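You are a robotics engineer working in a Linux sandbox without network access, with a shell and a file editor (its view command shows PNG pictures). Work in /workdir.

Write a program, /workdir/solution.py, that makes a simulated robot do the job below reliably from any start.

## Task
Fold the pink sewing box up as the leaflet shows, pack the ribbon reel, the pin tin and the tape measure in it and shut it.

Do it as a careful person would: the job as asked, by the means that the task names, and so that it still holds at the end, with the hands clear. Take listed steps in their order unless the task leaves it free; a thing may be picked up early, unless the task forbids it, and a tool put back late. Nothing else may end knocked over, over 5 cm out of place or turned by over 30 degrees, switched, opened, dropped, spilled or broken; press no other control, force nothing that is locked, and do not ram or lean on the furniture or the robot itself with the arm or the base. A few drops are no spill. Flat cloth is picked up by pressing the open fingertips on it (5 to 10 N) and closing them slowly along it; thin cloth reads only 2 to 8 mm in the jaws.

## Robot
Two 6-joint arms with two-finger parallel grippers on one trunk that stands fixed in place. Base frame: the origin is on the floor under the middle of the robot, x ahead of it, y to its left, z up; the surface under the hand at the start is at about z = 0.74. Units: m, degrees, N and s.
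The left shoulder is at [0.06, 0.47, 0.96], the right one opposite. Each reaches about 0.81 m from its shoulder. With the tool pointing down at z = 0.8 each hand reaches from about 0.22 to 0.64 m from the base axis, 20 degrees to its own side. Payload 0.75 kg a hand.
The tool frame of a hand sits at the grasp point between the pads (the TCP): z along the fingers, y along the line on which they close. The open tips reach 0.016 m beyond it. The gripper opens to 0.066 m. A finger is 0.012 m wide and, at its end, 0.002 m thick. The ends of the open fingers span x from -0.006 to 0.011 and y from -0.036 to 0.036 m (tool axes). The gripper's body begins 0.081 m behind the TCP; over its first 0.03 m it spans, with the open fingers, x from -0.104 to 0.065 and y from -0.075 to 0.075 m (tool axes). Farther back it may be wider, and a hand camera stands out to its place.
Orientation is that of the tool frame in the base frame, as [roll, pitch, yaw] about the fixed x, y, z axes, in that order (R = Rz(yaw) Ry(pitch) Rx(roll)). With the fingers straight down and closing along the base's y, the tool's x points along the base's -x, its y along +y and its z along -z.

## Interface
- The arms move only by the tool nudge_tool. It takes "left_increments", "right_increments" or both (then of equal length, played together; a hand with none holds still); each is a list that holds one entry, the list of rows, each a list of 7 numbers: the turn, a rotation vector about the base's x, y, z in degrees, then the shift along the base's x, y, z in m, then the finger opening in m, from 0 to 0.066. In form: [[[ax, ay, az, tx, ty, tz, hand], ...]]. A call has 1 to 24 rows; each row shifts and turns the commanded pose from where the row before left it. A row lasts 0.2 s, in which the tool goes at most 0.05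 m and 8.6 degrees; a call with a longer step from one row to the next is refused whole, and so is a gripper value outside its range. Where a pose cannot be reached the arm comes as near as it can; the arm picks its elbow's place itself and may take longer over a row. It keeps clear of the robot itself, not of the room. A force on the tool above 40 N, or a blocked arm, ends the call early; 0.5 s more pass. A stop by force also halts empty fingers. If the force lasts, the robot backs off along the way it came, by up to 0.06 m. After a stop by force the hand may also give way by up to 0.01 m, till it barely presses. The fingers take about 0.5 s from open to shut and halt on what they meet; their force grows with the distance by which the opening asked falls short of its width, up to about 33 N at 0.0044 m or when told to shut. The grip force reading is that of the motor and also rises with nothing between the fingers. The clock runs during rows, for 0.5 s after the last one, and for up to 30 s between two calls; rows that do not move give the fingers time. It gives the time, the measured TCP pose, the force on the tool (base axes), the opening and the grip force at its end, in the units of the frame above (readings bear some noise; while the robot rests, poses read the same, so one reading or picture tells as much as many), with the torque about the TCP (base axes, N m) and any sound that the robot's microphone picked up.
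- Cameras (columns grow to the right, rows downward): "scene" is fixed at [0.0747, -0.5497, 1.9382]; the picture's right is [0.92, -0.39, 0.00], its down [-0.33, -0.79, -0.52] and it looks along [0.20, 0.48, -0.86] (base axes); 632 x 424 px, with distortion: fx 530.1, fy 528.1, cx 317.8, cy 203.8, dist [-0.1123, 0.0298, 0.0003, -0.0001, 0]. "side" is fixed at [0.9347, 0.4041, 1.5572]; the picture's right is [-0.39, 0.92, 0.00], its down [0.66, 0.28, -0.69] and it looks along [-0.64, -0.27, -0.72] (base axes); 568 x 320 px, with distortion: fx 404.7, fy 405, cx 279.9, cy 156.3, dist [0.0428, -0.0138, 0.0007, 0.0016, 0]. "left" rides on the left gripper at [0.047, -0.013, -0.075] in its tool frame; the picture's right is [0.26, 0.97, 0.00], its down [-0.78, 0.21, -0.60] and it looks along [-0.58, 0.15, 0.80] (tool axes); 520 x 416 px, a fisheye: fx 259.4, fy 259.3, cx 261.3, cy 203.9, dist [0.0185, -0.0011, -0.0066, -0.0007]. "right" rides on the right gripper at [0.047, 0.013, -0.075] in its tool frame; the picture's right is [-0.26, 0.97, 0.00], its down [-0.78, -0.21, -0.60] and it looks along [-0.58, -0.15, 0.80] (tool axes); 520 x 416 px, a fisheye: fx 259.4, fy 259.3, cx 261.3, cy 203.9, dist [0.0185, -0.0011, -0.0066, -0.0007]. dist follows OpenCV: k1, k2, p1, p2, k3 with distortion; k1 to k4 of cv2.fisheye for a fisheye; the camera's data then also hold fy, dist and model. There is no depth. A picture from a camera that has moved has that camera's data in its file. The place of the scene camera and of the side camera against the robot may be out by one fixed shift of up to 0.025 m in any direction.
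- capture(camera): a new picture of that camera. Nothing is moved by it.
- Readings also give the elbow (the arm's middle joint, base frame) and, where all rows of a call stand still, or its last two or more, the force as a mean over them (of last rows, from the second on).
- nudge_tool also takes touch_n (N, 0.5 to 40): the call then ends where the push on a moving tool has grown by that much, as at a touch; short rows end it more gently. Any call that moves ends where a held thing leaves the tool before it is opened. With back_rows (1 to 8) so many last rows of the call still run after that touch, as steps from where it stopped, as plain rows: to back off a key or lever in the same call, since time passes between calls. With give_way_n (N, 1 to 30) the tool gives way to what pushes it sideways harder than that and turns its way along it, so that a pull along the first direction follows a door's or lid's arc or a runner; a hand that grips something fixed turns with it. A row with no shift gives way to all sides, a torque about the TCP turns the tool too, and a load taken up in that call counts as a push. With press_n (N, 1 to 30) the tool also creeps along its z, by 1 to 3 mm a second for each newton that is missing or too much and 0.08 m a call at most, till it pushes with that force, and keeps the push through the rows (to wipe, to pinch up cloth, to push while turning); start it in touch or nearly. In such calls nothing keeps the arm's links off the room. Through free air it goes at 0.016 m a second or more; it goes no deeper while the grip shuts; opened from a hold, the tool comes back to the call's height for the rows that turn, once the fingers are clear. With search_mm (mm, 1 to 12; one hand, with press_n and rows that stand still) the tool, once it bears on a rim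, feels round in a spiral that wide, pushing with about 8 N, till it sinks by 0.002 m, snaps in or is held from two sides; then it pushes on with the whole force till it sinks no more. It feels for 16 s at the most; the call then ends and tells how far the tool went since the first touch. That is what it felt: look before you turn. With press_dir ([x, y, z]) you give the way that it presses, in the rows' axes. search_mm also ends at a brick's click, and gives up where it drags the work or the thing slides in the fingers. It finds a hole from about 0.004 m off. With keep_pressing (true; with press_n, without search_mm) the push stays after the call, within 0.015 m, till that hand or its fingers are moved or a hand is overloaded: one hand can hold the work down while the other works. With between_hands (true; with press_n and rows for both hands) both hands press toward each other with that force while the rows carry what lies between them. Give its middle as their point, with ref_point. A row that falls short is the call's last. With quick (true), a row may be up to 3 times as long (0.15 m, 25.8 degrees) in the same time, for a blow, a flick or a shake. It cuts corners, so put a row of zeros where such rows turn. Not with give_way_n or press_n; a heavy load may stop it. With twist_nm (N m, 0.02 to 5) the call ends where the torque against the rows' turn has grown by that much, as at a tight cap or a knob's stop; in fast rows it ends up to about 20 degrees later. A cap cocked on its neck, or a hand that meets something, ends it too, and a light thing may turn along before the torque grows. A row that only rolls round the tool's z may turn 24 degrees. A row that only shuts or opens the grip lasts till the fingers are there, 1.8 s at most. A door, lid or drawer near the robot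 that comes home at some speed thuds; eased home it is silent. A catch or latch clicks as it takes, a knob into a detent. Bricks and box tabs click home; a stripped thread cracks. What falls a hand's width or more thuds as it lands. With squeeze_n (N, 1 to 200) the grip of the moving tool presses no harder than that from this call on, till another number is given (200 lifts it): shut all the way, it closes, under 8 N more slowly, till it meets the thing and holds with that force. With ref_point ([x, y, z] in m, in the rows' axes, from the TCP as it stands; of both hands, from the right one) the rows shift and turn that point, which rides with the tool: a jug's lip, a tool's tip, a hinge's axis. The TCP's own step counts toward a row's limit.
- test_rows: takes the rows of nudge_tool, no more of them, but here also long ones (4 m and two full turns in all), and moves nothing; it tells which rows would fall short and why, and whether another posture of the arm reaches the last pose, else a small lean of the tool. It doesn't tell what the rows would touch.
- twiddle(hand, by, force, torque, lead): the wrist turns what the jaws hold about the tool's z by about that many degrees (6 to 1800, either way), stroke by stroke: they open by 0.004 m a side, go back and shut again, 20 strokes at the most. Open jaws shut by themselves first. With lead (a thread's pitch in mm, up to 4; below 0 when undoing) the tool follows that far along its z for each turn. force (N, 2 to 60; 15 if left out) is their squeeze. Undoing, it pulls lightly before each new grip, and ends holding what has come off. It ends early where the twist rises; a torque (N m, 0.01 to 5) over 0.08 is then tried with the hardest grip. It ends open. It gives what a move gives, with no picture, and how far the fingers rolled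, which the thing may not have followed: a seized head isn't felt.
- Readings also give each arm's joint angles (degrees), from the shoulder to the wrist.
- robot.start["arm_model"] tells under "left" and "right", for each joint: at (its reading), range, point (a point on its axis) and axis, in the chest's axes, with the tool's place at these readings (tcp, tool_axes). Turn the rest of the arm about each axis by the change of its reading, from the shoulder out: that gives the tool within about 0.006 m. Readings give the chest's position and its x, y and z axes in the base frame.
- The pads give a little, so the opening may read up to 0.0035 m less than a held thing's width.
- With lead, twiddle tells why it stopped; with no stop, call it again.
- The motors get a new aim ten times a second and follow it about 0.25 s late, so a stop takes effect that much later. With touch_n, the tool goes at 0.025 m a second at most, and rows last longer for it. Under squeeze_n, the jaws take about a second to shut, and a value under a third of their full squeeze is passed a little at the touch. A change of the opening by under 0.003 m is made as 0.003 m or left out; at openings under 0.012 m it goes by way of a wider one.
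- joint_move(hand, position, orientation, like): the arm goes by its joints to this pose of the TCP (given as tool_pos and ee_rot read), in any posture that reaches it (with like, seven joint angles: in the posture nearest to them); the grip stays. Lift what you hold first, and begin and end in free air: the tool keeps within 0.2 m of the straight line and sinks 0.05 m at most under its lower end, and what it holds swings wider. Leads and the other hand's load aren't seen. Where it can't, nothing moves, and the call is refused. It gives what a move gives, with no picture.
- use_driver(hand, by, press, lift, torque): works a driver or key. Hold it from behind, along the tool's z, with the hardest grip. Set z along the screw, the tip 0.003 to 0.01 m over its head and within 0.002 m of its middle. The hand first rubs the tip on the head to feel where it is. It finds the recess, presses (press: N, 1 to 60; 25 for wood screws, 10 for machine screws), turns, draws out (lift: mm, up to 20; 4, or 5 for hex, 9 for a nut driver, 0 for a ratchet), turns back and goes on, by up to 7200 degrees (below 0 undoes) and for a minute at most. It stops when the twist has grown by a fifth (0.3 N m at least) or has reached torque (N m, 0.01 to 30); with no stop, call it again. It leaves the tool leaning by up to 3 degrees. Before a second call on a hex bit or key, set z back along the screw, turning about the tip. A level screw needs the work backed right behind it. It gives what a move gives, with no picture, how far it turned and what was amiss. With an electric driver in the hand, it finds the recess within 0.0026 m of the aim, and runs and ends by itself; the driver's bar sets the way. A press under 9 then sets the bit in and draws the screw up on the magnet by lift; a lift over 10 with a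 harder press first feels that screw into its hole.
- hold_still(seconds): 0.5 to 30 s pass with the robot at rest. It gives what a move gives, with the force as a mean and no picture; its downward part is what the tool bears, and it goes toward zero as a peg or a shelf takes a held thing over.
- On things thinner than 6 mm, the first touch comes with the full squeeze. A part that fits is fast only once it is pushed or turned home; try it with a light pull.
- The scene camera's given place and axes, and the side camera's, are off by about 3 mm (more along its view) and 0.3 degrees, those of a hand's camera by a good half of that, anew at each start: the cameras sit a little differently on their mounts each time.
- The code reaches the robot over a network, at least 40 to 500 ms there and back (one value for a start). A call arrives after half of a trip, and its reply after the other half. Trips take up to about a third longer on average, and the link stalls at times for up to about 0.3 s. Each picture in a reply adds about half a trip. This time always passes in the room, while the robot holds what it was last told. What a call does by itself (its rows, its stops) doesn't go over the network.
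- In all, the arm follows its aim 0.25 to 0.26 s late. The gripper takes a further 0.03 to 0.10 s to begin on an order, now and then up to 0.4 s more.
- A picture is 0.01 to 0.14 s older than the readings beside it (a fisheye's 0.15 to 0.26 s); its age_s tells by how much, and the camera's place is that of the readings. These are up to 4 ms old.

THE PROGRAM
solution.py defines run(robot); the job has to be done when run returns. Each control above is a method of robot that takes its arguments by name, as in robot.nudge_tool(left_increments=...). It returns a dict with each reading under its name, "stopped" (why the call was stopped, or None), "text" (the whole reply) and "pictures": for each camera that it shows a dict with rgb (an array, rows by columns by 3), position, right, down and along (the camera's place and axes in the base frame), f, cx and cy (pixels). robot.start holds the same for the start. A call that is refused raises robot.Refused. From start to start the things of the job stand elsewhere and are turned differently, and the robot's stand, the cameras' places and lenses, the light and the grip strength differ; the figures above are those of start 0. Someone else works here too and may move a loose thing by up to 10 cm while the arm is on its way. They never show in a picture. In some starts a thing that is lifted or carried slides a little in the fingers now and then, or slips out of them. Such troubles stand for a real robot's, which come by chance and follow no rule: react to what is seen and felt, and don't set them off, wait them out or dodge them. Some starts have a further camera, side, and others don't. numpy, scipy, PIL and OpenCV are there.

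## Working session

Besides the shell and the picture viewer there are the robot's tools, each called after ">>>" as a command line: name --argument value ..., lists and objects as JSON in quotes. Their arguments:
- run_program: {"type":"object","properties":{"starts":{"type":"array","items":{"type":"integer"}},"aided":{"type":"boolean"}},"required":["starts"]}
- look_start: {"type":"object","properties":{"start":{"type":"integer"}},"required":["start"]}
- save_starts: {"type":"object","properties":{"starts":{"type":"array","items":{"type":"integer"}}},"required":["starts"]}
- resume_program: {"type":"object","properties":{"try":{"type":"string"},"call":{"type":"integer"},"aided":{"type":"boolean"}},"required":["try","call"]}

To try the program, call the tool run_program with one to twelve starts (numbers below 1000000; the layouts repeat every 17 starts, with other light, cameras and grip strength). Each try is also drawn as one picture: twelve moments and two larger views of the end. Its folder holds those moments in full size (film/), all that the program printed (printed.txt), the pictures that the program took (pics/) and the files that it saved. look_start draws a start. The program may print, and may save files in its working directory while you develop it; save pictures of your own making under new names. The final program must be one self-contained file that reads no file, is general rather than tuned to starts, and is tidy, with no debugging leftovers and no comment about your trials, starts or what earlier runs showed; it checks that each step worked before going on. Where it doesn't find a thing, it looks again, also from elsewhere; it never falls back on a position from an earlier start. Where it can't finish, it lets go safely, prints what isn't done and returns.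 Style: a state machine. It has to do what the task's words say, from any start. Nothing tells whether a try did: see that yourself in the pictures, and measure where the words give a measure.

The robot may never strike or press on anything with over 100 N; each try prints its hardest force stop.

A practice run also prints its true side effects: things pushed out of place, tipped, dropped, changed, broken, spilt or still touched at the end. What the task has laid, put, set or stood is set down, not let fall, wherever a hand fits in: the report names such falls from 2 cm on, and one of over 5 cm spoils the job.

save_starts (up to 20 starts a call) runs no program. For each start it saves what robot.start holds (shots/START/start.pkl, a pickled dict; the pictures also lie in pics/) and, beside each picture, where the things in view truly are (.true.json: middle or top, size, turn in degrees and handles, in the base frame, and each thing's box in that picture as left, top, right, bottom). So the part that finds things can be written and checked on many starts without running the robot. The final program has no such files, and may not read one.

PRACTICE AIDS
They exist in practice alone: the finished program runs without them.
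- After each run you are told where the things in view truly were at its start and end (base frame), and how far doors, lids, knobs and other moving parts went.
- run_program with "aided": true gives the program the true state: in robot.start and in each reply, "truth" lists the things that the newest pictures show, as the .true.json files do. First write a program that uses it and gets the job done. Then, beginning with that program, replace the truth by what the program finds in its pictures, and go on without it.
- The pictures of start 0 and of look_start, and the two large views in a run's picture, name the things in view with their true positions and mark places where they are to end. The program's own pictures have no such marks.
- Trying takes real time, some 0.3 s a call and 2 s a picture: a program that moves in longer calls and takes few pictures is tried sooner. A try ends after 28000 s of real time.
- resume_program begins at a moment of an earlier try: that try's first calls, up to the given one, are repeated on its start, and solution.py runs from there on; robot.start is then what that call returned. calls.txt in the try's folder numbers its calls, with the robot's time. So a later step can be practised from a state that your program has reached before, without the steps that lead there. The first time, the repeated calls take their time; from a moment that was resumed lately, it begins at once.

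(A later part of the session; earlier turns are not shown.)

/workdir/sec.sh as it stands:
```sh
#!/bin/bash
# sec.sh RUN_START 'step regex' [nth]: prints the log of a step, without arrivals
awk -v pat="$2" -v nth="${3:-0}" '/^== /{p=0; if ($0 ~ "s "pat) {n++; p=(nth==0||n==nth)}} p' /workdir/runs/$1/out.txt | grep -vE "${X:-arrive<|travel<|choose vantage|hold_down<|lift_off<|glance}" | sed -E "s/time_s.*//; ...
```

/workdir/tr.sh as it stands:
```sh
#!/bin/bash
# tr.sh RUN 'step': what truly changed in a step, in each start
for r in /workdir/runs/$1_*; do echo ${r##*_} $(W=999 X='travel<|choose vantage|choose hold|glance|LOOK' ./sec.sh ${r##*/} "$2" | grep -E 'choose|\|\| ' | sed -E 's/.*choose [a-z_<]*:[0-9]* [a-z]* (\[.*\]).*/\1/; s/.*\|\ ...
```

```bash
cd /workdir; ./tr.sh 044 'knee' | sed -E 's/ ?(f|s)[+-]:-?[0-9]+//g' | cut -c1-420; echo; ./tr.sh 043 'knee' | sed -E 's/ ?(f|s)[+-]:-?[0-9]+//g' | cut -c1-420
```

```text
start35 [10 35 -1]; box+[1 8 2] fr:38 to:15 in:33; box+[0 -7 -1] fr:85 to:10 in:26; fr:82 to:14 in:31; fr:66 to:16 in:46; fr:52 in:60; box+[2 17 -1] fr:17 in:94; box+[1 -5 0] fr:30 to:5 in:52;
start36 [10 35 -1]; box+[-1 -6 1] fr:52 to:29 in:8; box+[-1 7 -1] tilt2 fr:83; to:34; fr:64 to:49 in:13; fr:47 to:68; box+[1 10 0] fr:16 to:98; box+[2 -5 0] fr:29 to:54 in:2;
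start37 [-10 10 1]; box+[-1 21 0] fr:44 to:8 in:10; box+[3 -27 0] fr:91 to:14 in:14; fr:84 to:24 in:18; fr:64 to:48; fr:48 to:67; box+[0 10 0] fr:13 to:101 in:15; box+[-2 3 0] fr:26 to:56 in:5;
start38 [-10 5 1]; box+[-1 13 1] fr:44 to:13 in:15; box+[3 -19 -1] fr:90 in:21; fr:85 to:18 in:24; fr:67 to:38; fr:47 to:60; box+[0 13 0] fr:10 to:95; box+[-1 2 0] fr:23 to:52 in:10;
start39 [0 10 1]; box+[-7 20 1] fr:34 to:15 in:26; box+[8 -17 -2] fr:82 to:10 in:32; box+[-2 0 0] fr:78 to:12 in:37; fr:61 to:16 in:52; box+[1 4 0] fr:43 in:70; box+[0 9 0] fr:14 in:98; box+[-1 -2 1] fr:28 to:4 in:54;
start40 [-10 10 1]; box+[-3 11 1] fr:40 to:15 in:20; box+[4 -15 -1] fr:89 to:12; fr:87 to:15 in:24; fr:68 to:31 in:29; fr:49 to:50; box+[0 14 0] fr:13 to:86; box+[-1 -2 0] fr:26 to:48 in:13;
start43 [10 35 -1]; box+[-1 0 2] fr:40 to:20 in:28; box+[0 -3 -2] fr:85 to:15 in:23; box+[2 0 0] fr:81 to:19 in:27; fr:63 to:34 in:31; fr:45 to:52; box+[1 11 -1] fr:10 to:86; fr:23 to:48 in:14;
start45 [10 35 -1]; to:29 in:10; box+[-1 -2 0] fr:84; to:34; fr:64 to:51 in:12; fr:47 to:69; box+[2 7 -1] fr:18 to:99; fr:31 to:55 in:1;
start47 [10 35 -1]; fr:45 to:24 in:20; box+[0 -2 1] fr:86 to:20 in:16; fr:82 to:25 in:19; fr:64 to:44; fr:46 to:63; box+[1 12 -1] fr:13 to:95; fr:26 to:53 in:8;
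start48 [-10 10 1]; to:29 in:11; tilt2 fr:85 in:8; box+[-2 3 0]; fr:66 to:47 in:13; box+[0 2 0] fr:50 to:64; box+[2 10 0] fr:18 to:96; box+[-1 -7 0] fr:31 to:53 in:2;
start49 [10 35 -1]; box+[-1 8 0] fr:37 to:15 in:34; box+[1 -9 -1] fr:84 to:10 in:28; fr:81 to:14 in:32; fr:64 to:16 in:48; box+[0 8 0] fr:43 in:69; box+[0 9 1] fr:16 in:96; box+[2 -2 -1] fr:29 to:4 in:53;
start50 [10 40 -1]; box+[-3 17 2] fr:36 to:14 in:24; box+[2 -10 -2] fr:81 to:10 in:31; box+[2 -3 0] to:12 in:34; fr:64 to:14 in:50; box+[-1 10 0] fr:39 in:74; box+[0 8 0] fr:11 to:11 in:103; box+[3 -4 -1] fr:25 to:1 in:57;

start0 [-10 5 1]; box+[0 3 1] to:29 in:12; box+[2 3 0] tilt2 fr:88 to:25 in:8; to:29; fr:68 to:46 in:12; fr:50 to:65; box+[0 12 0] fr:18 to:98 in:10; box+[-2 -6 0] fr:31 to:54 in:1;
start10 [10 35 -1]; box+[-1 -2 1] fr:52 to:27 in:10; box+[1 2 -1] fr:86; to:30; fr:67 to:47 in:14; fr:50 to:64; box+[2 12 0] fr:16 to:98; fr:28 to:55 in:3;
start11
start12 [0 10 1]; box+[1 -2 0] fr:51 to:27 in:10; tilt2 fr:87; box+[0 3 -1] to:30; fr:69 to:45 in:13; fr:50 to:65; box+[0 12 0] fr:14 to:100; box+[-2 -7 1] fr:28 to:56 in:2;
start6
start8 [10 35 -1]; box+[0 -5 0] fr:53 to:26 in:10; box+[-2 1 0] tilt2 fr:84; box+[0 2 0] to:31; fr:65 to:47 in:15; fr:48 to:64; box+[0 6 1] fr:19 to:94; box+[3 -1 -1] fr:32 to:52 in:4;
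```

```bash
cd /workdir; cat src/c_bench.py
```

```text
# ---------------------------------------------------------------- what all steps share

WORLD = Box((0, 0, 0))
CLEAR = TABLE + 0.1
SIDE_HEIGHT = 49.5
FREE_AHEAD = 0.215  # from the middle of the blank, as it is found, toward the leaflet


class Bench:
    """The robot, what it knows of the things on the table, and its basic moves."""

    def __init__(self, robot):
        self.rig = Rig(robot)
        self.arms, self.cameras = self.rig.arms, Cameras(self.rig)
        self.box, self.places, self.homes, self.packed = None, {}, {}, []
        self.touch = dict.fromkeys(HANDS, 3.0)  # the height (mm) that a hand reads when it is on the table
        self.busy = set()

    def move(self, hand, *ways, **options):
        self.rig.move({hand: list(ways)}, **options)

    def go(self, hand, *ways, **options):
        self.rig.go({hand: list(ways)}, **options)

    def tips(self, hand, y=0, x=0):
        place, tool = self.arms[hand].pose()
        return self.box.local(place + tool @ [x, y, 0] * MM)

    def room(self, hand, other_hand=None, skip=(), folds=()):
        """The room left by the other hand's poses, by all things but those to skip, and by the folds to come."""
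        if other_hand is None:
            other_hand = [self.arms[name].waypoint() for name in self.busy - {hand}]
        things = np.vstack([self.box.folded(fold).cloud(skip) for fold in ({}, *folds)] + [
            footprint(name, place, TABLE + (TRAY_RIM if name == 'tray' else TRAY_FLOOR + NOTION_HEIGHT))
            for name, place in self.places.items() if name not in skip])
        return Room(self.arms[hand], things[things[:, 2] > TABLE + 0.008], other_hand, self.homes['box'][0] + FREE_AHEAD)

    def route(self, hand, way, lowest=CLEAR):
        return self.room(hand, [self.arms[OTHER[hand]].waypoint()]).route(way, lowest)

    def arrive(self, hand, way, lowest=CLEAR):
        self.go(hand, *self.route(hand, way, lowest), step=0.04, turn=8)

    def travel(self, goals):
        """Takes the hands that are not yet there to their goals, with no great precision."""
        def away(way, here):
            return length(way['p'] - here['p']) + abs(way['gap'] - here['gap']) + length(way['R'] - here['R']) / 10

        ways = {hand: self.route(hand, way, CLEAR + 0.03)[:2] for hand, way in goals.items()
                if away(way, self.arms[hand].waypoint()) > 0.02}
        if ways:
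            self.rig.move(ways, step=0.045, turn=8, still=1)

    def parking(self, hand):
        side = MIRROR[hand]
        place = [0.38, self.box.place[1] + 0.3, TABLE + 0.27] if hand == 'left' else [0.38, -0.27, TABLE + 0.22]
        return dict(p=np.array(place), R=WORLD.leaning(8, -110 * side), gap=OPEN)

    def park(self, *hands):
        self.travel({hand: self.parking(hand) for hand in hands})

    def vantage(self, hand, target, azimuth=180, distance=0.36):
        """A pose from which the hand's camera, on the side of that azimuth, sees the target past the fingers."""
        side = MIRROR[hand]

        def pose(tilt, lean, reach):
            tool = self.box.leaning(tilt, lean, azimuth - lean)
            camera = target - reach * tool @ [-0.265, -0.066 * side, 0.96]
            return dict(p=camera - tool @ [0.047, 0.013 * side, -0.091], R=tool, gap=OPEN)

        lean = bearing(*(SHOULDER[hand] - target)[:2]) - self.box.place[2]
        options = [(0.2 * tilt + 100 * less, tilt, lean, distance - less)
                   for tilt in range(0, 41, 5) for less in (0, 0.03, 0.06)]
        return pose(*self.room(hand).choose(options, lambda *option: [pose(*option)]))

    def views(self, hands=HANDS):
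        fixed = [name for name, pose in self.cameras.fixed.items() if pose]
        return [self.cameras.view(name) for name in (*hands, *fixed)]

    def measure(self, views, expect):
        """The best fit of the box. Creases that were just worked, or that fit badly, are tried at other angles too."""
        def fit(box, doubt, loose=()):
            free = {name: 4 for name, angle in box.angles.items() if abs(angle) > 4}
            return self.cameras.outline.fit(views, box, {**free, **dict.fromkeys((*expect, *loose), 12)}, doubt)

        guess = self.box.folded(expect)
        best = fit(guess, (0.008, 0.008, 3))
        if best.share < 0.7:
            best = max(best, fit(find_box(views, guess, 0.12, 30)[1], (0.008, 0.008, 3)), key=lambda found: found.merit)
        for name in PANELS:
            others = [expect[name] - 15, expect[name] + 15] if name in expect else []
            others += range(-20, 111, 26) if name in best.doubtful else []
            for other in others:
                trial = fit(best.box.folded({name: other}), (0.003, 0.003, 1), [name])
                if trial.merit > best.merit + 4 and trial.box.cloud()[:, 2].min() > TABLE - 0.004:
                    best = trial
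        return best

    def look(self, expect=None):
        """Measures the box's place and creases from above, if need be from several sides."""
        expect = expect or {}
        guess = self.box.folded(expect)
        lid_up = 20 < guess.angles['back'] + guess.angles['lid'] < 90
        target = guess.on('lid', 0, 215) if lid_up else guess.at(0, 0, 20)
        for azimuth in (100, 150, 180) if lid_up else (180, 140, 100):
            goals = {hand: self.parking(hand) for hand in ('right',) if hand not in self.busy}
            self.travel(goals)
            self.travel({'left': self.vantage('left', target, azimuth)})
            fit = self.measure(self.views(), expect)
            if fit.share > 0.55 and fit.found > 80:
                self.box = fit.box
                return
        raise Fault('the box was not made out')

    def glance(self, hand):
        """Follows a small move of the box, with the hands where they are."""
        fit = self.cameras.outline.fit(self.views([hand]), self.box, {}, (0.005, 0.005, 2))
        if fit.share < 0.45 or length(fit.box.origin - self.box.origin) > 0.015:
            raise Fault('the box has moved')
        self.box = fit.box

    def hold_down(self, hand, spots, gap, other_hand, newtons, folds=()):
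        """Presses the box on the table at one of the spots, out of the way of the other hand and of the folds."""
        def pose(u, v, tilt, azimuth):
            return tip_at(self.box.at(u, v, CARD), self.box.leaning(tilt, azimuth), 0, 6 * (tilt > 0), gap=gap)

        options = [(rank + (tilt - 16) ** 2 / 120 + 0.04 * abs(turn), *spot, tilt, self.box.toward(hand) + turn)
                   for rank, spot in enumerate(spots) for tilt in range(0, 55, 6) for turn in range(-60, 61, 15)]
        arm, room = self.arms[hand], self.room(hand, other_hand, folds=folds)
        way = pose(*room.choose(options, lambda *option: [pose(*option)]))
        self.arrive(hand, shifted(way, 0.014 * UP))
        self.busy.add(hand)
        self.move(hand, dict(way, step=0.005), dict(force=-3 * UP), still=1)
        arm.aim = arm.solve(np.array([*way['p'][:2], arm.pose()[0][2] - MM]), way['R'])
        self.move(hand, dict(force=-newtons * UP, rows=2), still=1)
        self.glance(hand)

    def tow(self, hand, path):
        """Presses the fingertips on what lies under them and drags it along."""
        way = path[-1]['p'] - path[0]['p']
        force = 5 * way / max(length(way), 0.005) - 10 * UP
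        self.move(hand, dict(path[0], step=0.005), still=1)
        if self.arms[hand].error()[2] > 0.011:
            raise Fault('something is in the way of the fingers')
        self.move(hand, dict(force=-10 * UP, rows=3), *[dict(way, force=force, step=0.01) for way in path[1:]],
                  dict(force=-5 * UP), turn=2, still=1)
        self.lift_off(hand)

    def ease(self, hand):
        """Takes the push off a hand where it is."""
        self.arms[hand].aim = self.arms[hand].q
        self.move(hand, dict(force=SLACK, rows=2), still=1)

    def lift_off(self, hand):
        here = self.arms[hand].waypoint()
        self.move(hand, dict(force=SLACK, rows=2), shifted(here, 0.02 * UP, step=0.008), raised(here, CLEAR))
        self.busy.discard(hand)

    def grip_card(self, hand):
        self.move(hand, dict(gap=0, rows=3), still=2)
        if self.rig.opening(hand) < 0.001:
            raise Fault(f'the {hand} hand missed the card')

    def on_front_wall(self, tilt, u, v, z, out=0, **more):
        """Waypoint of the right hand astride the front wall, its wrist leaning out from the box."""
        tool = about(self.box.axes[:, 0], out) @ self.box.leaning(tilt, 180)
        return tip_at(self.box.at(u, v, z + self.touch['right']), tool, 0, 6, **more)

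    def steady(self):
        """The right hand takes hold of the finished front wall."""
        if 'right' in self.busy:
            return
        self.park('left')
        options = [(0.1 * abs(tilt - 15) + 0.05 * abs(u), tilt, u, -93.5) for tilt in range(0, 51, 5) for u in (0, -25)]
        spot = self.room('right', skip=FRONT + both('front ear')).choose(
            options, lambda *spot: [self.on_front_wall(*spot, 20, gap=0.03)])
        self.arrive('right', self.on_front_wall(*spot, 65, gap=0.04))
        self.go('right', self.on_front_wall(*spot, 20), step=0.012)
        self.busy.add('right')
        self.grip_card('right')
        self.move('right', dict(force=-8 * UP, rows=2))

    def let_go(self, hand):
        """Opens the hand, draws it back along its fingers and takes it up."""
        self.ease(hand)
        here = dict(self.arms[hand].waypoint(), gap=max(self.arms[hand].gap, self.rig.opening(hand) + 0.02))
        back = shifted(here, -0.035 * here['R'][:, 2], step=0.012)
        self.move(hand, dict(here, rows=3), back, raised(back, CLEAR), still=1, squeeze_n=200)
        self.arms[hand].learn_bias()
        self.busy.discard(hand)


class Edge:
    """One fingertip of an open hand at an edge of the card. s is mm outward from the edge, z is mm up."""

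    def __init__(self, bench, hand, spots, azimuth, out, track, skip=()):
        """Picks a spot and an attitude, leaning out by about out, in which the hand can follow the track."""
        self.bench, self.hand, self.azimuth = bench, hand, azimuth
        self.bias = np.zeros(2)

        def poses(*stance):
            self.stance = stance
            return [self.at(s, z) for s, z in track]

        options = [(rank + 0.4 * abs(lean - out) + 0.5 * max(12 - lean, 0) + 0.06 * abs(tilt - 20), spot, lean, tilt, side)
                   for rank, spot in enumerate(spots) for lean in out + np.array([8, 0, -4, -8, -12])
                   for tilt in range(0, 53, 4) for side in (90, -90)]
        self.poses = poses(*bench.room(hand, skip=skip).choose(options, poses))

    @property
    def outward(self):
        return self.bench.box.axes @ heading(self.azimuth)

    def fingertip(self):
        _, out, tilt, side = self.stance
        tool = about(np.cross(UP, self.outward), out) @ self.bench.box.leaning(tilt, self.azimuth + side)
        return tool, OPEN / 2 / MM * np.sign(tool[:, 1] @ self.outward), 6 * (tilt > 0)

    def at(self, s, z, **more):
        point = self.bench.box.at(*self.stance[0], z + self.bias[1]) + (s + self.bias[0]) * MM * self.outward
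        return tip_at(point, *self.fingertip(), gap=OPEN, **more)

    def now(self):
        u, v, z = self.bench.tips(self.hand, *self.fingertip()[1:]) - [*self.stance[0], 0]
        return np.array([heading(self.azimuth)[:2] @ [u, v], z]) - self.bias

    def push(self, angle, inward, onward):
        return -inward * self.outward + onward * (cos(angle) * UP - sin(angle) * self.outward)

    def arc(self, width, angle, radius, inward, onward=0, **more):
        """The fingertip at that radius on the back of a panel of that width which stands at the angle."""
        s, z = radius * cos(angle) + CARD / 2 * sin(angle) - width, radius * sin(angle) + CARD / 2 * (1 - cos(angle))
        return self.at(s, z, force=self.push(angle, inward, onward), **more)

    def ramp(self, width, angle, depth, inward, **more):
        """The panel's edge lying on the finger's face, that far from its tip."""
        out = self.stance[1]
        s, z = width * (cos(angle) - 1) - depth * sin(out), CARD / 2 + width * sin(angle) - depth * cos(out)
        return self.at(s, z, force=self.push(angle, inward, 1.5), **more)

    def move(self, *ways, brace=None):
        """With brace, the hand that holds the box leans against the push with so many newtons."""
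        ways, other = {self.hand: list(ways)}, OTHER[self.hand]
        if brace is not None:
            ways[other] = [dict(force=brace * self.outward + self.bench.arms[other].force[2] * UP, rows=3)]
        self.bench.rig.move(ways, still=1)

    def land(self):
        """Sets the fingertip on the table beside the edge and notes the height that it reads there."""
        self.bench.arrive(self.hand, self.at(10, 14))
        self.bench.move(self.hand, self.at(10, -3, step=0.004), still=2)
        if not -3 < self.now()[1] < 11:
            raise Fault('the fingertip did not find the table')
        self.bias[1] = self.bench.touch[self.hand] = self.now()[1]

    def bear_on(self, newtons):
        """Pushes on the cut edge, hard enough to lift it by friction."""
        self.move(self.at(10, 0, force=-2 * UP), self.at(0, 0, step=0.003),
                  self.at(0, 0, force=-newtons * self.outward - UP, rows=3), brace=0.6 * newtons)
        self.bias[0] += self.now()[0]
```

```bash
cd /workdir; W=230 ./sec.sh 044_start36 'front' 1 | tail -32; echo ------; W=230 ./sec.sh 044_start35 'front' 1 | tail -28
```

```text
== call 179 297s ears front ear 
   choose ears:1312 right [0 50 -110 45] 7 reach 
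   choose ears:1312 right [0 10 -125 0] 15 stand 
  190 316s ears:1321 |L [5 58 8] e[1 -1 1] F[0 -2 22] w39.7 |R [67 -65 33] e[-3 -2 -2] F[-11 -9 5] w0.0 || s+:78 f+:139
  192 324s ears:1324 |L [5 58 8] e[1 -1 1] F[1 -1 23] w39.7 |R [67 -123 103] e[0 0 3] F[5 4 -6] w0.0 || f+:82
  196 334s ears:1321 |L [5 58 8] e[1 -1 1] F[0 -1 23] w39.7 |R [-64 -70 37] e[3 -4 0] F[-10 -16 3] w0.0 || s-:92 f-:142
  198 343s ears:1324 |L [5 58 8] e[1 -1 1] F[0 -1 23] w39.7 |R [-69 -126 100] e[0 0 0] F[-1 -1 -6] w0.0 || s-:86 f-:84
  LOOK 7 v70 share 0.89  (384 125 6.8) d(3 -4 -0.2) s+:77/77 f+:88/82 b+:92/92 s-:87/86 f-:85/84 b-:91/92
------
== call 205 386s ears front ear 
   choose ears:1312 right [0 50 -108 45] 8 reach 
   choose ears:1312 right [0 10 -123 0] 13 reach 
  217 411s ears:1321 |L [5 60 5] e[0 1 1] F[2 -5 24] w40.0 |R [67 -67 32] e[-1 -3 -3] F[-12 -9 5] w0.0 || s+:79 f+:140
  219 421s ears:1324 |L [5 60 5] e[0 1 1] F[2 -3 25] w40.0 |R [70 -123 102] e[4 -1 2] F[-2 -1 -5] w0.0 || f+:83
  223 431s ears:1321 |L [5 61 5] e[0 2 1] F[2 -4 23] w40.0 |R [-64 -66 39] e[1 1 3] F[-10 -19 3] w0.0 || s-:92 f-:146
  225 440s ears:1324 |L [5 61 5] e[0 2 1] F[2 -3 25] w40.0 |R [-71 -123 105] e[-3 3 5] F[-2 -2 -6] w0.0 || s-:84 f-:88
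  LOOK 9 v84 share 0.93  (392 133 4.8) d(0 1 -0.2) s+:79/79 f+:83/82 b+:92/91 s-:84/84 f-:89/88 b-:88/90
```

```bash
cd /workdir; W=230 ./sec.sh 044_start36 's front $' 1 | tail -32;  W=230 ./sec.sh 044_start36 's front $' 2 | tail -32; echo ------; W=230 ./sec.sh 044_start35 's front $' 1 | tail -28; W=230 ./sec.sh 044_start35 'knee' 1
```

```text
------
== call 269 524s knee 
   choose knee:1388 left [10 35 -1] 9 straight 
  272 536s knee:1391 |L [8 -136 73] e[-2 -2 2] F[5 -16 -4] w59.5 ||
  273 538s grip_card<knee:1392 |L [12 -133 72] e[2 1 1] F[0 1 5] w2.5 || box+[1 8 2] fr:38 to:15 in:33
  274 543s knee:1393 |L [9 -79 90] e[-1 1 1] F[4 -9 -6] w1.9 || box+[0 -7 -1] fr:85 to:10 in:26 f+:89
  275 544s knee:1395 |L [9 -81 85] e[-1 1 1] F[0 -3 12] w1.9 || fr:82 to:14 in:31
  276 546s knee:1395 |L [9 -96 81] e[-1 0 2] F[-3 5 10] w1.9 || fr:66 to:16 in:46 f+:85
  277 547s knee:1395 |L [10 -106 74] e[0 0 7] F[-2 3 10] w1.9 || fr:52 in:60 f+:83
  278 549s knee:1395 |L [11 -111 47] e[1 3 1] F[-3 5 8] w1.9 || box+[2 17 -1] fr:17 in:94
  280 556s knee:1396 |L [-6 -133 88] e[1 0 0] F[5 -14 -4] w40.0 || box+[1 -5 0] fr:30 to:5 in:52
  LOOK 12 v99 share 0.90  (396 146 3.9) d(0 1 -0.1) fr:26/30 to:53/5 in:5/52 s+:83/83 f+:82/82 b+:91/91 s-:85/84 f-:90/87 b-:88/89
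```

```bash
cd /workdir; sed -n 1,330p src/a_base.py
```

```text
"""Folds the flat pink sewing box, packs the three notions into it and shuts it.

Places on the box are given in its own frame, in mm: the origin lies on the table under the middle of
the base, u points away from the robot, v toward the lid and z up. All else is in the base frame, in m.
The place of a hand is that of its fingertips. Angles are in degrees, joint angles in radians.
"""
import re
from collections import Counter

import cv2
import numpy as np
from scipy.optimize import least_squares
from scipy.spatial import cKDTree
from scipy.spatial.transform import Rotation

TABLE = 0.74
HANDS = ('left', 'right')
OTHER = {'left': 'right', 'right': 'left'}
UP = np.array([0.0, 0.0, 1.0])
SLACK = np.zeros(3)
MM = 0.001


class Fault(Exception):
    """A step cannot go on."""


# ---------------------------------------------------------------- geometry

def sin(angle):
    return np.sin(np.radians(angle))


def cos(angle):
    return np.cos(np.radians(angle))


def bearing(x, y):
    return np.degrees(np.arctan2(y, x))


def heading(angle):
    return np.array([cos(angle), sin(angle), 0.0])


def length(vector):
    return float(np.linalg.norm(vector))


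def rotation(vector):
    return cv2.Rodrigues(np.asarray(vector, float))[0]


def rotation_vector(matrix):
    return Rotation.from_matrix(matrix).as_rotvec()


def about(axis, angle):
    return rotation(np.radians(angle) * np.asarray(axis, float))


# ---------------------------------------------------------------- the arms

MIRROR = {'left': -1.0, 'right': 1.0}
SHOULDER = {hand: np.array([0.06, -0.47 * MIRROR[hand], 0.96]) for hand in HANDS}
LINK, ELBOW_OFFSET, WRIST_TO_TCP, TCP_TO_TIPS = 0.3, 0.0596, 0.1998, 0.016
STIFFNESS = np.array([94.0, 265.0, 227.0, 60.0, 60.0, 40.0])
OPEN = 0.066


def chain(hand, q):
    """The TCP's place and attitude, the joints' axes, and a point on each axis."""
    side, shoulder = MIRROR[hand], SHOULDER[hand]
    turret = rotation([0, 0, side * q[0]])
    upper = turret @ rotation([0, q[1], 0])
    fore = upper @ rotation([0, q[2], 0])
    rolled = fore @ rotation([0, 0, side * q[3]])
    tool = rolled @ rotation([0, q[4], 0]) @ rotation([0, 0, side * q[5]])
    elbow = shoulder + upper @ [ELBOW_OFFSET, 0, LINK]
    wrist = elbow + LINK * fore[:, 2]
    axes = np.array([side * UP, turret[:, 1], turret[:, 1], side * fore[:, 2], rolled[:, 1], side * tool[:, 2]])
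    return wrist + WRIST_TO_TCP * tool[:, 2], tool, axes, np.array([shoulder, shoulder, elbow, wrist, wrist, wrist])


def joints_for(hand, tcp, tool):
    """Joint angles for a pose of the TCP; None where it is out of reach."""
    wrist = tcp - WRIST_TO_TCP * tool[:, 2] - SHOULDER[hand]
    upper, crook = np.hypot(ELBOW_OFFSET, LINK), np.arctan2(ELBOW_OFFSET, LINK)
    stretch = (wrist @ wrist - upper ** 2 - LINK ** 2) / (2 * upper * LINK)
    if stretch > 1:
        return None
    bend = np.arccos(max(stretch, -1))
    swing = np.arctan2(wrist[1], wrist[0])
    lift = np.arctan2(length(wrist[:2]), wrist[2]) - np.arctan2(LINK * np.sin(bend), upper + LINK * np.cos(bend))
    rest = (rotation([0, 0, swing]) @ rotation([0, lift + bend, 0])).T @ tool
    side = MIRROR[hand]
    return np.array([side * swing, lift - crook, bend + crook, side * np.arctan2(rest[1, 2], rest[0, 2]),
                     np.arccos(np.clip(rest[2, 2], -1, 1)), side * np.arctan2(rest[2, 1], -rest[2, 0])])


def read_joints(reply, hand):
    """Joint angles of a reply, refined by its tool pose, which is given in finer steps."""
    coarse = np.radians(np.delete(reply[hand + '_joint angles'], 2))
    tool = Rotation.from_euler('xyz', reply[hand + '_ee_rot'], degrees=True).as_matrix()
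    fine = joints_for(hand, np.array(reply[hand + '_tool_pos']), tool)
    return coarse if fine is None or np.abs(fine - coarse).max() > 0.01 else fine


def lead(hand, q, sense, force=SLACK):
    """How far the command must lie beyond q to make up for friction and sag and to push with force."""
    tcp, tool, axes, points = chain(hand, q)
    shoulder, elbow, wrist = points[1:4]
    masses = (((shoulder + elbow) / 2, 0.8, 1), ((elbow + wrist) / 2, 1.2, 2), (wrist + 0.08 * tool[:, 2], 1.0, 5))
    load = sum(-9.81 * kg * np.cross(axes, at - points)[:, 2] * (np.arange(6) <= last) for at, kg, last in masses)
    play = np.radians([0.12, 0.45 + 0.078 * abs(load[1]), 0.42, 0.16, 0.24, 0.18])
    sag = np.radians([0, -0.148, -0.08, -0.3, -0.25, 0]) * load
    return play * sense + sag + np.cross(axes, tcp - points) @ force / STIFFNESS


class Arm:
    """What one arm was told and where it is.

    A waypoint is a dict that may hold p and R (place and attitude), gap, force (the push to exert),
    step (the most to go in a row), rows (the fewest to take), joints (go straight in joint space)
    and afresh (work against friction from where the arm is, not from where it was sent).
    """

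    def __init__(self, hand, reply):
        self.hand = hand
        self.offset = np.zeros(6)
        self.sense = np.zeros(6)
        self.bias = (np.zeros(3), np.eye(3))
        self.force = SLACK
        self.q = read_joints(reply, hand)
        self.aim = self.q
        self.command = chain(hand, self.q)[:2]
        self.gap = float(np.clip(reply[hand + '_opening'], 0, OPEN))

    def pose(self, q=None):
        tcp, tool = chain(self.hand, (self.q if q is None else q) + self.offset)[:2]
        return tcp + TCP_TO_TIPS * tool[:, 2], tool

    def goal(self):
        return self.pose(self.aim)

    def error(self):
        return self.pose()[0] - self.goal()[0]

    def waypoint(self):
        place, tool = self.goal()
        return dict(p=place, R=tool, gap=self.gap)

    def solve(self, place, tool):
        q = joints_for(self.hand, place - TCP_TO_TIPS * tool[:, 2], tool)
        if q is None:
            raise Fault(f'a pose is out of reach of the {self.hand} arm')
        return q - self.offset

    def learn_bias(self):
        """In free air, whatever lies between the command and the arm's place is a bias of the command."""
        tcp, tool = chain(self.hand, self.q + lead(self.hand, self.q, self.sense))[:2]
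        self.bias = (self.command[0] - tcp, tool.T @ self.command[1])

    def plan(self, ways, step, turn):
        """Rows for nudge_tool, each with the state of the arm after it and the number of its waypoint."""
        (place, tool), force, gap = self.goal(), self.force, self.gap
        aim, sense, command = self.aim, self.sense, self.command
        resting = self.q if not force.any() or ways[0].get('afresh') else self.aim
        plan = []
        for index, way in enumerate(ways):
            place2, tool2 = way.get('p', place), way.get('R', tool)
            force2, gap2 = way.get('force', force), min(way.get('gap', gap), OPEN)
            if place2[2] < min(TABLE - 0.008 + abs(tool2[2, 1]) * gap2 / 2 + abs(tool2[2, 0]) * 0.006, place[2] - MM):
                raise Fault('a pose lies below the table top')
            spin, begin, end = rotation_vector(tool2 @ tool.T), aim, self.solve(place2, tool2)
            angle = np.degrees(max(length(spin), 0.6 * np.abs(end - begin).max()))
            need = max(length(place2 - place) / way.get('step', step), angle / turn)
            count = max(way.get('rows', 1), int(np.ceil(need - 1e-6)))
            for part in np.arange(1, count + 1) / count:
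                if way.get('joints'):
                    aim = begin + part * (end - begin)
                else:
                    aim = self.solve(place + part * (place2 - place), rotation(part * spin) @ tool)
                moving = np.abs(aim - resting) > np.radians(0.04)
                sense, resting = np.where(moving, np.sign(aim - resting), sense), np.where(moving, aim, resting)
                tcp, axes = chain(self.hand, aim + lead(self.hand, aim, sense, force + part * (force2 - force)))[:2]
                before, command = command, (tcp + self.bias[0], axes @ self.bias[1])
                change = np.r_[np.degrees(rotation_vector(command[1] @ before[1].T)), command[0] - before[0]]
                pieces = int(max(length(change[:3]) / 8.5, length(change[3:]) / 0.049)) + 1
                row = (change / pieces).tolist() + [float(np.clip(gap + part * (gap2 - gap), 0, OPEN))]
                plan += [(row, (aim, sense, force + part * (force2 - force), command), index)] * pieces
            place, tool, force, gap = place2, tool2, force2, gap2
        return plan


class Rig:
    """Moves both arms through waypoints."""

    def __init__(self, robot):
        self.robot, self.reply = robot, robot.start
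        self.arms = {hand: Arm(hand, robot.start) for hand in HANDS}
        self.clicks = 0

    def opening(self, hand):
        return self.reply[hand + '_opening']

    def wait(self, seconds):
        self.note(self.robot.hold_still(seconds=seconds))

    def note(self, reply):
        self.reply = reply
        self.clicks += reply['text'].count('click')
        for hand, arm in self.arms.items():
            arm.q = read_joints(reply, hand)

    def move(self, ways, step=0.025, turn=6, still=0, laden=False, **options):
        """Plays the waypoints of one or both hands, then so many rows that stand still."""
        plans = {hand: self.arms[hand].plan(ways[hand], step, turn) for hand in ways}
        count = max(len(plan) for plan in plans.values()) + still
        for plan in plans.values():
            plan += [([0.0] * 6 + plan[-1][0][6:], *plan[-1][1:])] * (count - len(plan))
        for first in range(0, count, 24):
            parts = {hand: plan[first:first + 24] for hand, plan in plans.items()}
            rows = {hand + '_increments': [[entry[0] for entry in part]] for hand, part in parts.items()}
            try:
                self.note(self.robot.nudge_tool(**rows, **options))
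            except self.robot.Refused as refusal:
                raise Fault(f'a move was refused: {refusal}') from refusal
            for hand, part in parts.items():
                arm = self.arms[hand]
                arm.gap, (arm.aim, arm.sense, arm.force, arm.command) = part[-1][0][6], part[-1][1]
            stopped = self.reply['stopped']
            if not stopped:
                continue
            for hand, arm in self.arms.items():
                arm.command = chain(hand, arm.q)[:2]
                if hand in plans:
                    arm.aim, arm.gap = arm.q, float(np.clip(self.opening(hand), 0, OPEN))
            # Card that springs off the fingers is reported as a lost load; the move then simply goes on.
            row = re.search(r'stopped in row (\d+)', self.reply['text'])
            if laden or 'left the tool' not in self.reply['text'] or not row:
                raise Fault(stopped)
            row = min(first + int(row[1]), count) - 1
            rest = {hand: ways[hand][plans[hand][row][2]:] if hand in ways else [{}] for hand in HANDS}
            self.move(rest, step, turn, still, **options)
            return

    def go(self, ways, **options):
        """A move through free air that ends by taking out what error is left."""
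        self.move(ways, still=1, **options)
        for _ in range(2):
            errors = {hand: length(self.arms[hand].error()) for hand in ways}
            if max(errors.values()) > 0.025:
                raise Fault('an arm did not get where it was sent')
            for hand in ways:
                self.arms[hand].learn_bias()
            if max(errors.values()) <= 0.0012:
                return
            self.move({hand: [{}] for hand in ways if errors[hand] > 0.0012}, still=1, **options)


# ---------------------------------------------------------------- the box

def mirrored(half):
    return half + [(-u, v) for u, v in half[::-1]]


# name: parent, a point on its crease, the way it leaves the crease, its outline on the flat blank
PANELS = {
    'base': (None, (0, 0), (0, 0), mirrored([(91.5, -96.5), (91.5, 96.5)])),
    'front': ('base', (0, -96.5), (0, -1), mirrored([(93, -145.7), (93, -96.5)])),
    'top': ('front', (0, -145.7), (0, -1), mirrored([(89.5, -152.4), (89.5, -145.7)])),
    'inner': ('top', (0, -152.4), (0, -1), mirrored([(86.8, -200.5), (89.3, -152.4)])),
    'back': ('base', (0, 96.5), (0, 1), mirrored([(93, 96.5), (93, 146.2)])),
    'lid': ('back', (0, 146.2), (0, 1), mirrored([(86, 146.2), (86, 329)])),
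    'flap': ('lid', (0, 329), (0, 1), mirrored([(81, 329), (70, 370.5)])),
}
PAIRS = {
    'side': ('base', (91.5, 0), (1, 0), [(91.5, -93.2), (141, -93.2), (141, 93.2), (91.5, 93.2)]),
    'front ear': ('side', (0, -93.2), (0, -1),
                  [(95, -152.6), (129.5, -152.6), (139.4, -133), (139.4, -93.2), (95, -93.2)]),
    'back ear': ('side', (0, 93.2), (0, 1), [(94, 93.2), (139, 93.2), (139, 130), (129, 150), (94, 150)]),
    'wing': ('lid', (86, 0), (1, 0),
             [(86, 150), (90, 151), (104, 160), (113, 170), (121, 183), (126.5, 197), (126.5, 307), (86, 323.5)]),
}
FAR, NEAR = 1, -1
PANELS.update({
    (name, k): ((parent, k) if parent in PAIRS else parent, (k * at[0], at[1]), (k * way[0], way[1]),
                [(k * u, v) for u, v in outline[::k]])
    for k in (FAR, NEAR) for name, (parent, at, way, outline) in PAIRS.items()})
CARD = 3.0


def both(name):
    return [(name, FAR), (name, NEAR)]


FRONT = ['front', 'top', 'inner']
LID = ['back', 'lid', 'flap'] + both('wing')


def lineage(name):
    """The creases that move a panel."""
    return [] if name == 'base' else [name] + lineage(PANELS[name][0])


def filled(outline, spacing=7):
    corners = np.array(outline, np.float32)
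    ticks = [np.linspace(a, b, int((b - a) / spacing) + 2) for a, b in zip(corners.min(0), corners.max(0))]
    return np.array([(u, v, CARD / 2) for u in ticks[0] for v in ticks[1]
                     if cv2.pointPolygonTest(corners, (float(u), float(v)), True) > -1])


SURFACE = {name: filled(panel[3]) for name, panel in PANELS.items()}


class Box:
    """Where the box lies (x, y, yaw) and how far each crease is folded."""

    def __init__(self, place, angles=None):
        self.place = np.array(place, float)
        self.angles = {**dict.fromkeys(PANELS, 0.0), **(angles or {})}
        self.origin, self.axes = np.array([*self.place[:2], TABLE]), about(UP, self.place[2])

    def folded(self, angles):
        return Box(self.place, {**self.angles, **angles})

    def moved(self, place):
        return Box(place, self.angles)
```

```bash
cd /workdir; cat sec.sh; W=230 ./sec.sh 044_start36 'front' 2 | tail -32;  W=230 ./sec.sh 044_start36 'front' 3 | tail -32; echo ------; W=230 ./sec.sh 044_start35 'front' 2 | tail -28;  echo ------; W=230 ./sec.sh 044_start47 'front' 2 | tail -28
```

```text
#!/bin/bash
# sec.sh RUN_START 'step regex' [nth]: prints the log of a step, without arrivals
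awk -v pat="$2" -v nth="${3:-0}" '/^== /{p=0; if ($0 ~ "s "pat) {n++; p=(nth==0||n==nth)}} p' /workdir/runs/$1/out.txt | grep -vE "${X:-arrive<|travel<|choose vantage|hold_down<|lift_off<|glance}" | sed -E "s/time_s.*//; s/found [0-9]* cpu [0-9.]*//; s/: the force on the tool.*//; s/ cpu [0-9.]+//; ${S:-}" | cut -c1-${W:-190}
== call 216 366s front 
   choose __init__<front:1351 right [[0 -200] 24 16 -90] 10 straight 
  227 382s land<front:1354 |L [3 57 8] e[-1 0 1] F[1 -2 17] w40.0 |R [9 -179 15] e[3 2 3] F[-8 -8 9] w65.9 ||
  228 384s bear_on<front:1356 |L [2 57 8] e[-1 0 1] F[-1 11 22] w40.3 |R [6 -170 15] e[0 1 0] F[-6 -22 12] w66.2 ||
  229 390s front:1357 |L [2 57 8] e[-1 0 1] F[0 8 24] w40.3 |R [-1 -142 73] e[-7 14 4] F[-2 0 -7] w65.6 ||
  230 392s front:1359 |L [2 57 8] e[-1 0 1] F[0 1 22] w40.3 |R [7 -180 15] e[2 2 0] F[-4 -4 6] w65.6 ||
  231 394s front:1361 |L [2 57 8] e[-1 0 1] F[1 3 23] w40.3 |R [7 -170 15] e[1 -3 0] F[-13 -20 11] w65.9 ||
  233 403s front:1362 |L [3 57 8] e[-1 1 1] F[0 2 26] w40.3 |R [5 -47 106] e[-1 4 0] F[-11 -13 0] w65.6 || to:15
  234 405s front:1364 |L [2 57 8] e[-1 1 1] F[2 -2 22] w40.3 |R [7 -167 75] e[2 3 0] F[10 10 -4] w65.6 ||
  LOOK 9 v81 share 0.89  (385 126 7.0) d(4 -4 -0.0) fr:5/0 to:4/15 s+:86/86 f+:83/82 b+:93/92 s-:87/86 f-:86/84 b-:90/92
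== call 241 413s front 
   choose __init__<front:1351 right [[0 -200] 24 16 -90] 11 straight 
  253 431s land<front:1354 |L [4 56 8] e[1 -1 1] F[4 -5 20] w40.0 |R [6 -182 15] e[0 -1 3] F[-14 -10 13] w65.9 ||
  254 433s bear_on<front:1356 |L [4 55 8] e[1 -2 1] F[1 7 28] w40.0 |R [-6 -157 16] e[-12 14 1] F[-8 -12 5] w65.9 || to:19 in:2
  256 440s front:1357 |L [3 55 8] e[1 -2 1] F[0 5 25] w40.0 |R [-3 -135 67] e[-9 8 -2] F[-2 -2 -8] w65.9 || fr:24 to:30 in:7
  257 442s front:1359 |L [4 55 8] e[1 -2 1] F[4 -2 20] w40.0 |R [4 -170 15] e[-1 -1 0] F[-11 -9 10] w65.6 || fr:9 to:17 in:2
  258 444s front:1361 |L [4 55 8] e[1 -2 1] F[3 -2 25] w40.0 |R [4 -153 15] e[-2 1 0] F[-10 -10 6] w65.9 ||
  260 453s front:1362 |L [4 55 8] e[1 -2 1] F[2 -2 26] w40.0 |R [5 -40 104] e[-1 -3 -2] F[-11 -17 0] w65.9 || fr:91 to:31 in:8 s+:84 f+:92 f-:92
  261 455s front:1364 |L [3 55 8] e[1 -2 1] F[2 -2 22] w40.0 |R [6 -159 75] e[0 -2 0] F[10 8 -5] w65.6 || fr:48 to:17 in:2 f+:82 f-:84
  LOOK 10 v88 share 0.86  (385 125 7.0) d(3 -3 0.0) fr:50/48 to:16/17 s+:83/84 f+:83/82 b+:93/92 s-:85/85 f-:87/84 b-:91/92
------
== call 243 469s front 
   choose __init__<front:1351 right [[0 -200] 24 12 -90] 14 reach 
  255 490s land<front:1354 |L [6 58 6] e[1 1 1] F[4 -5 16] w39.7 |R [8 -180 17] e[2 1 6] F[-10 -11 13] w66.0 ||
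  256 493s bear_on<front:1356 |L [6 58 6] e[1 1 0] F[4 7 23] w39.7 |R [6 -169 17] e[0 2 0] F[-6 -20 9] w66.0 ||
  257 499s front:1357 |L [5 57 6] e[1 0 1] F[3 6 22] w39.7 |R [0 -142 75] e[-6 13 4] F[-1 -3 -7] w66.0 ||
  258 502s front:1359 |L [5 57 6] e[1 0 1] F[2 1 21] w39.7 |R [7 -177 17] e[1 3 0] F[-3 -1 5] w66.0 ||
  259 504s front:1361 |L [5 57 6] e[1 0 0] F[2 2 21] w39.7 |R [6 -169 17] e[0 -4 0] F[-13 -19 9] w66.0 ||
  261 513s front:1362 |L [6 58 6] e[1 1 1] F[1 2 24] w39.7 |R [8 -50 104] e[2 -1 -3] F[-14 -22 -1] w66.0 || fr:91 to:14 in:12 s+:84 f+:100 f-:99
  262 516s front:1364 |L [5 58 6] e[1 1 1] F[1 -2 24] w39.7 |R [6 -167 81] e[0 2 4] F[9 9 -4] w66.0 || fr:49 to:1 in:1 f+:83 f-:88
  LOOK 11 v95 share 0.90  (393 133 4.8) d(-0 0 -0.2) fr:51/49 s+:84/84 f+:83/83 b+:92/91 s-:84/84 f-:90/88 b-:88/90
------
== call 297 503s front 
   choose __init__<front:1351 right [[0 -200] 24 8 -90] 21 straight 
  305 516s land<front:1354 |L [4 57 7] e[1 -1 1] F[0 -1 20] w40.3 |R [7 -180 16] e[1 1 5] F[-12 -13 17] w66.0 ||
  306 519s bear_on<front:1356 |L [4 56 7] e[1 -1 1] F[-1 7 25] w41.1 |R [2 -166 17] e[-4 5 1] F[-10 -21 7] w66.0 ||
  307 524s front:1357 |L [4 56 7] e[1 -2 1] F[-1 6 25] w41.1 |R [1 -142 72] e[-5 10 2] F[-1 -1 -7] w65.8 || to:4
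  308 527s front:1359 |L [4 56 7] e[1 -2 1] F[4 -2 20] w41.1 |R [5 -176 16] e[0 2 0] F[-4 -5 9] w66.0 ||
  309 529s front:1361 |L [4 56 7] e[1 -1 1] F[3 -2 24] w40.8 |R [7 -166 16] e[1 -3 0] F[-8 -17 10] w66.0 ||
  311 538s front:1362 |L [4 56 7] e[1 -1 1] F[2 -2 26] w40.8 |R [6 -48 104] e[0 -1 -2] F[-11 -18 0] w66.0 || fr:91 to:17 in:8 s+:80 f+:92 f-:93
  312 540s front:1364 |L [4 56 7] e[1 -1 1] F[1 -4 24] w40.8 |R [6 -164 74] e[0 2 -2] F[9 11 -5] w65.8 || fr:48 to:8 in:1 f+:79 f-:82
  LOOK 14 v116 share 0.85  (357 128 4.0) d(-8 -1 0.0) fr:49/48 to:7/8 s+:81/80 f+:78/79 b+:91/90 s-:81/82 f-:84/82 b-:86/87
```

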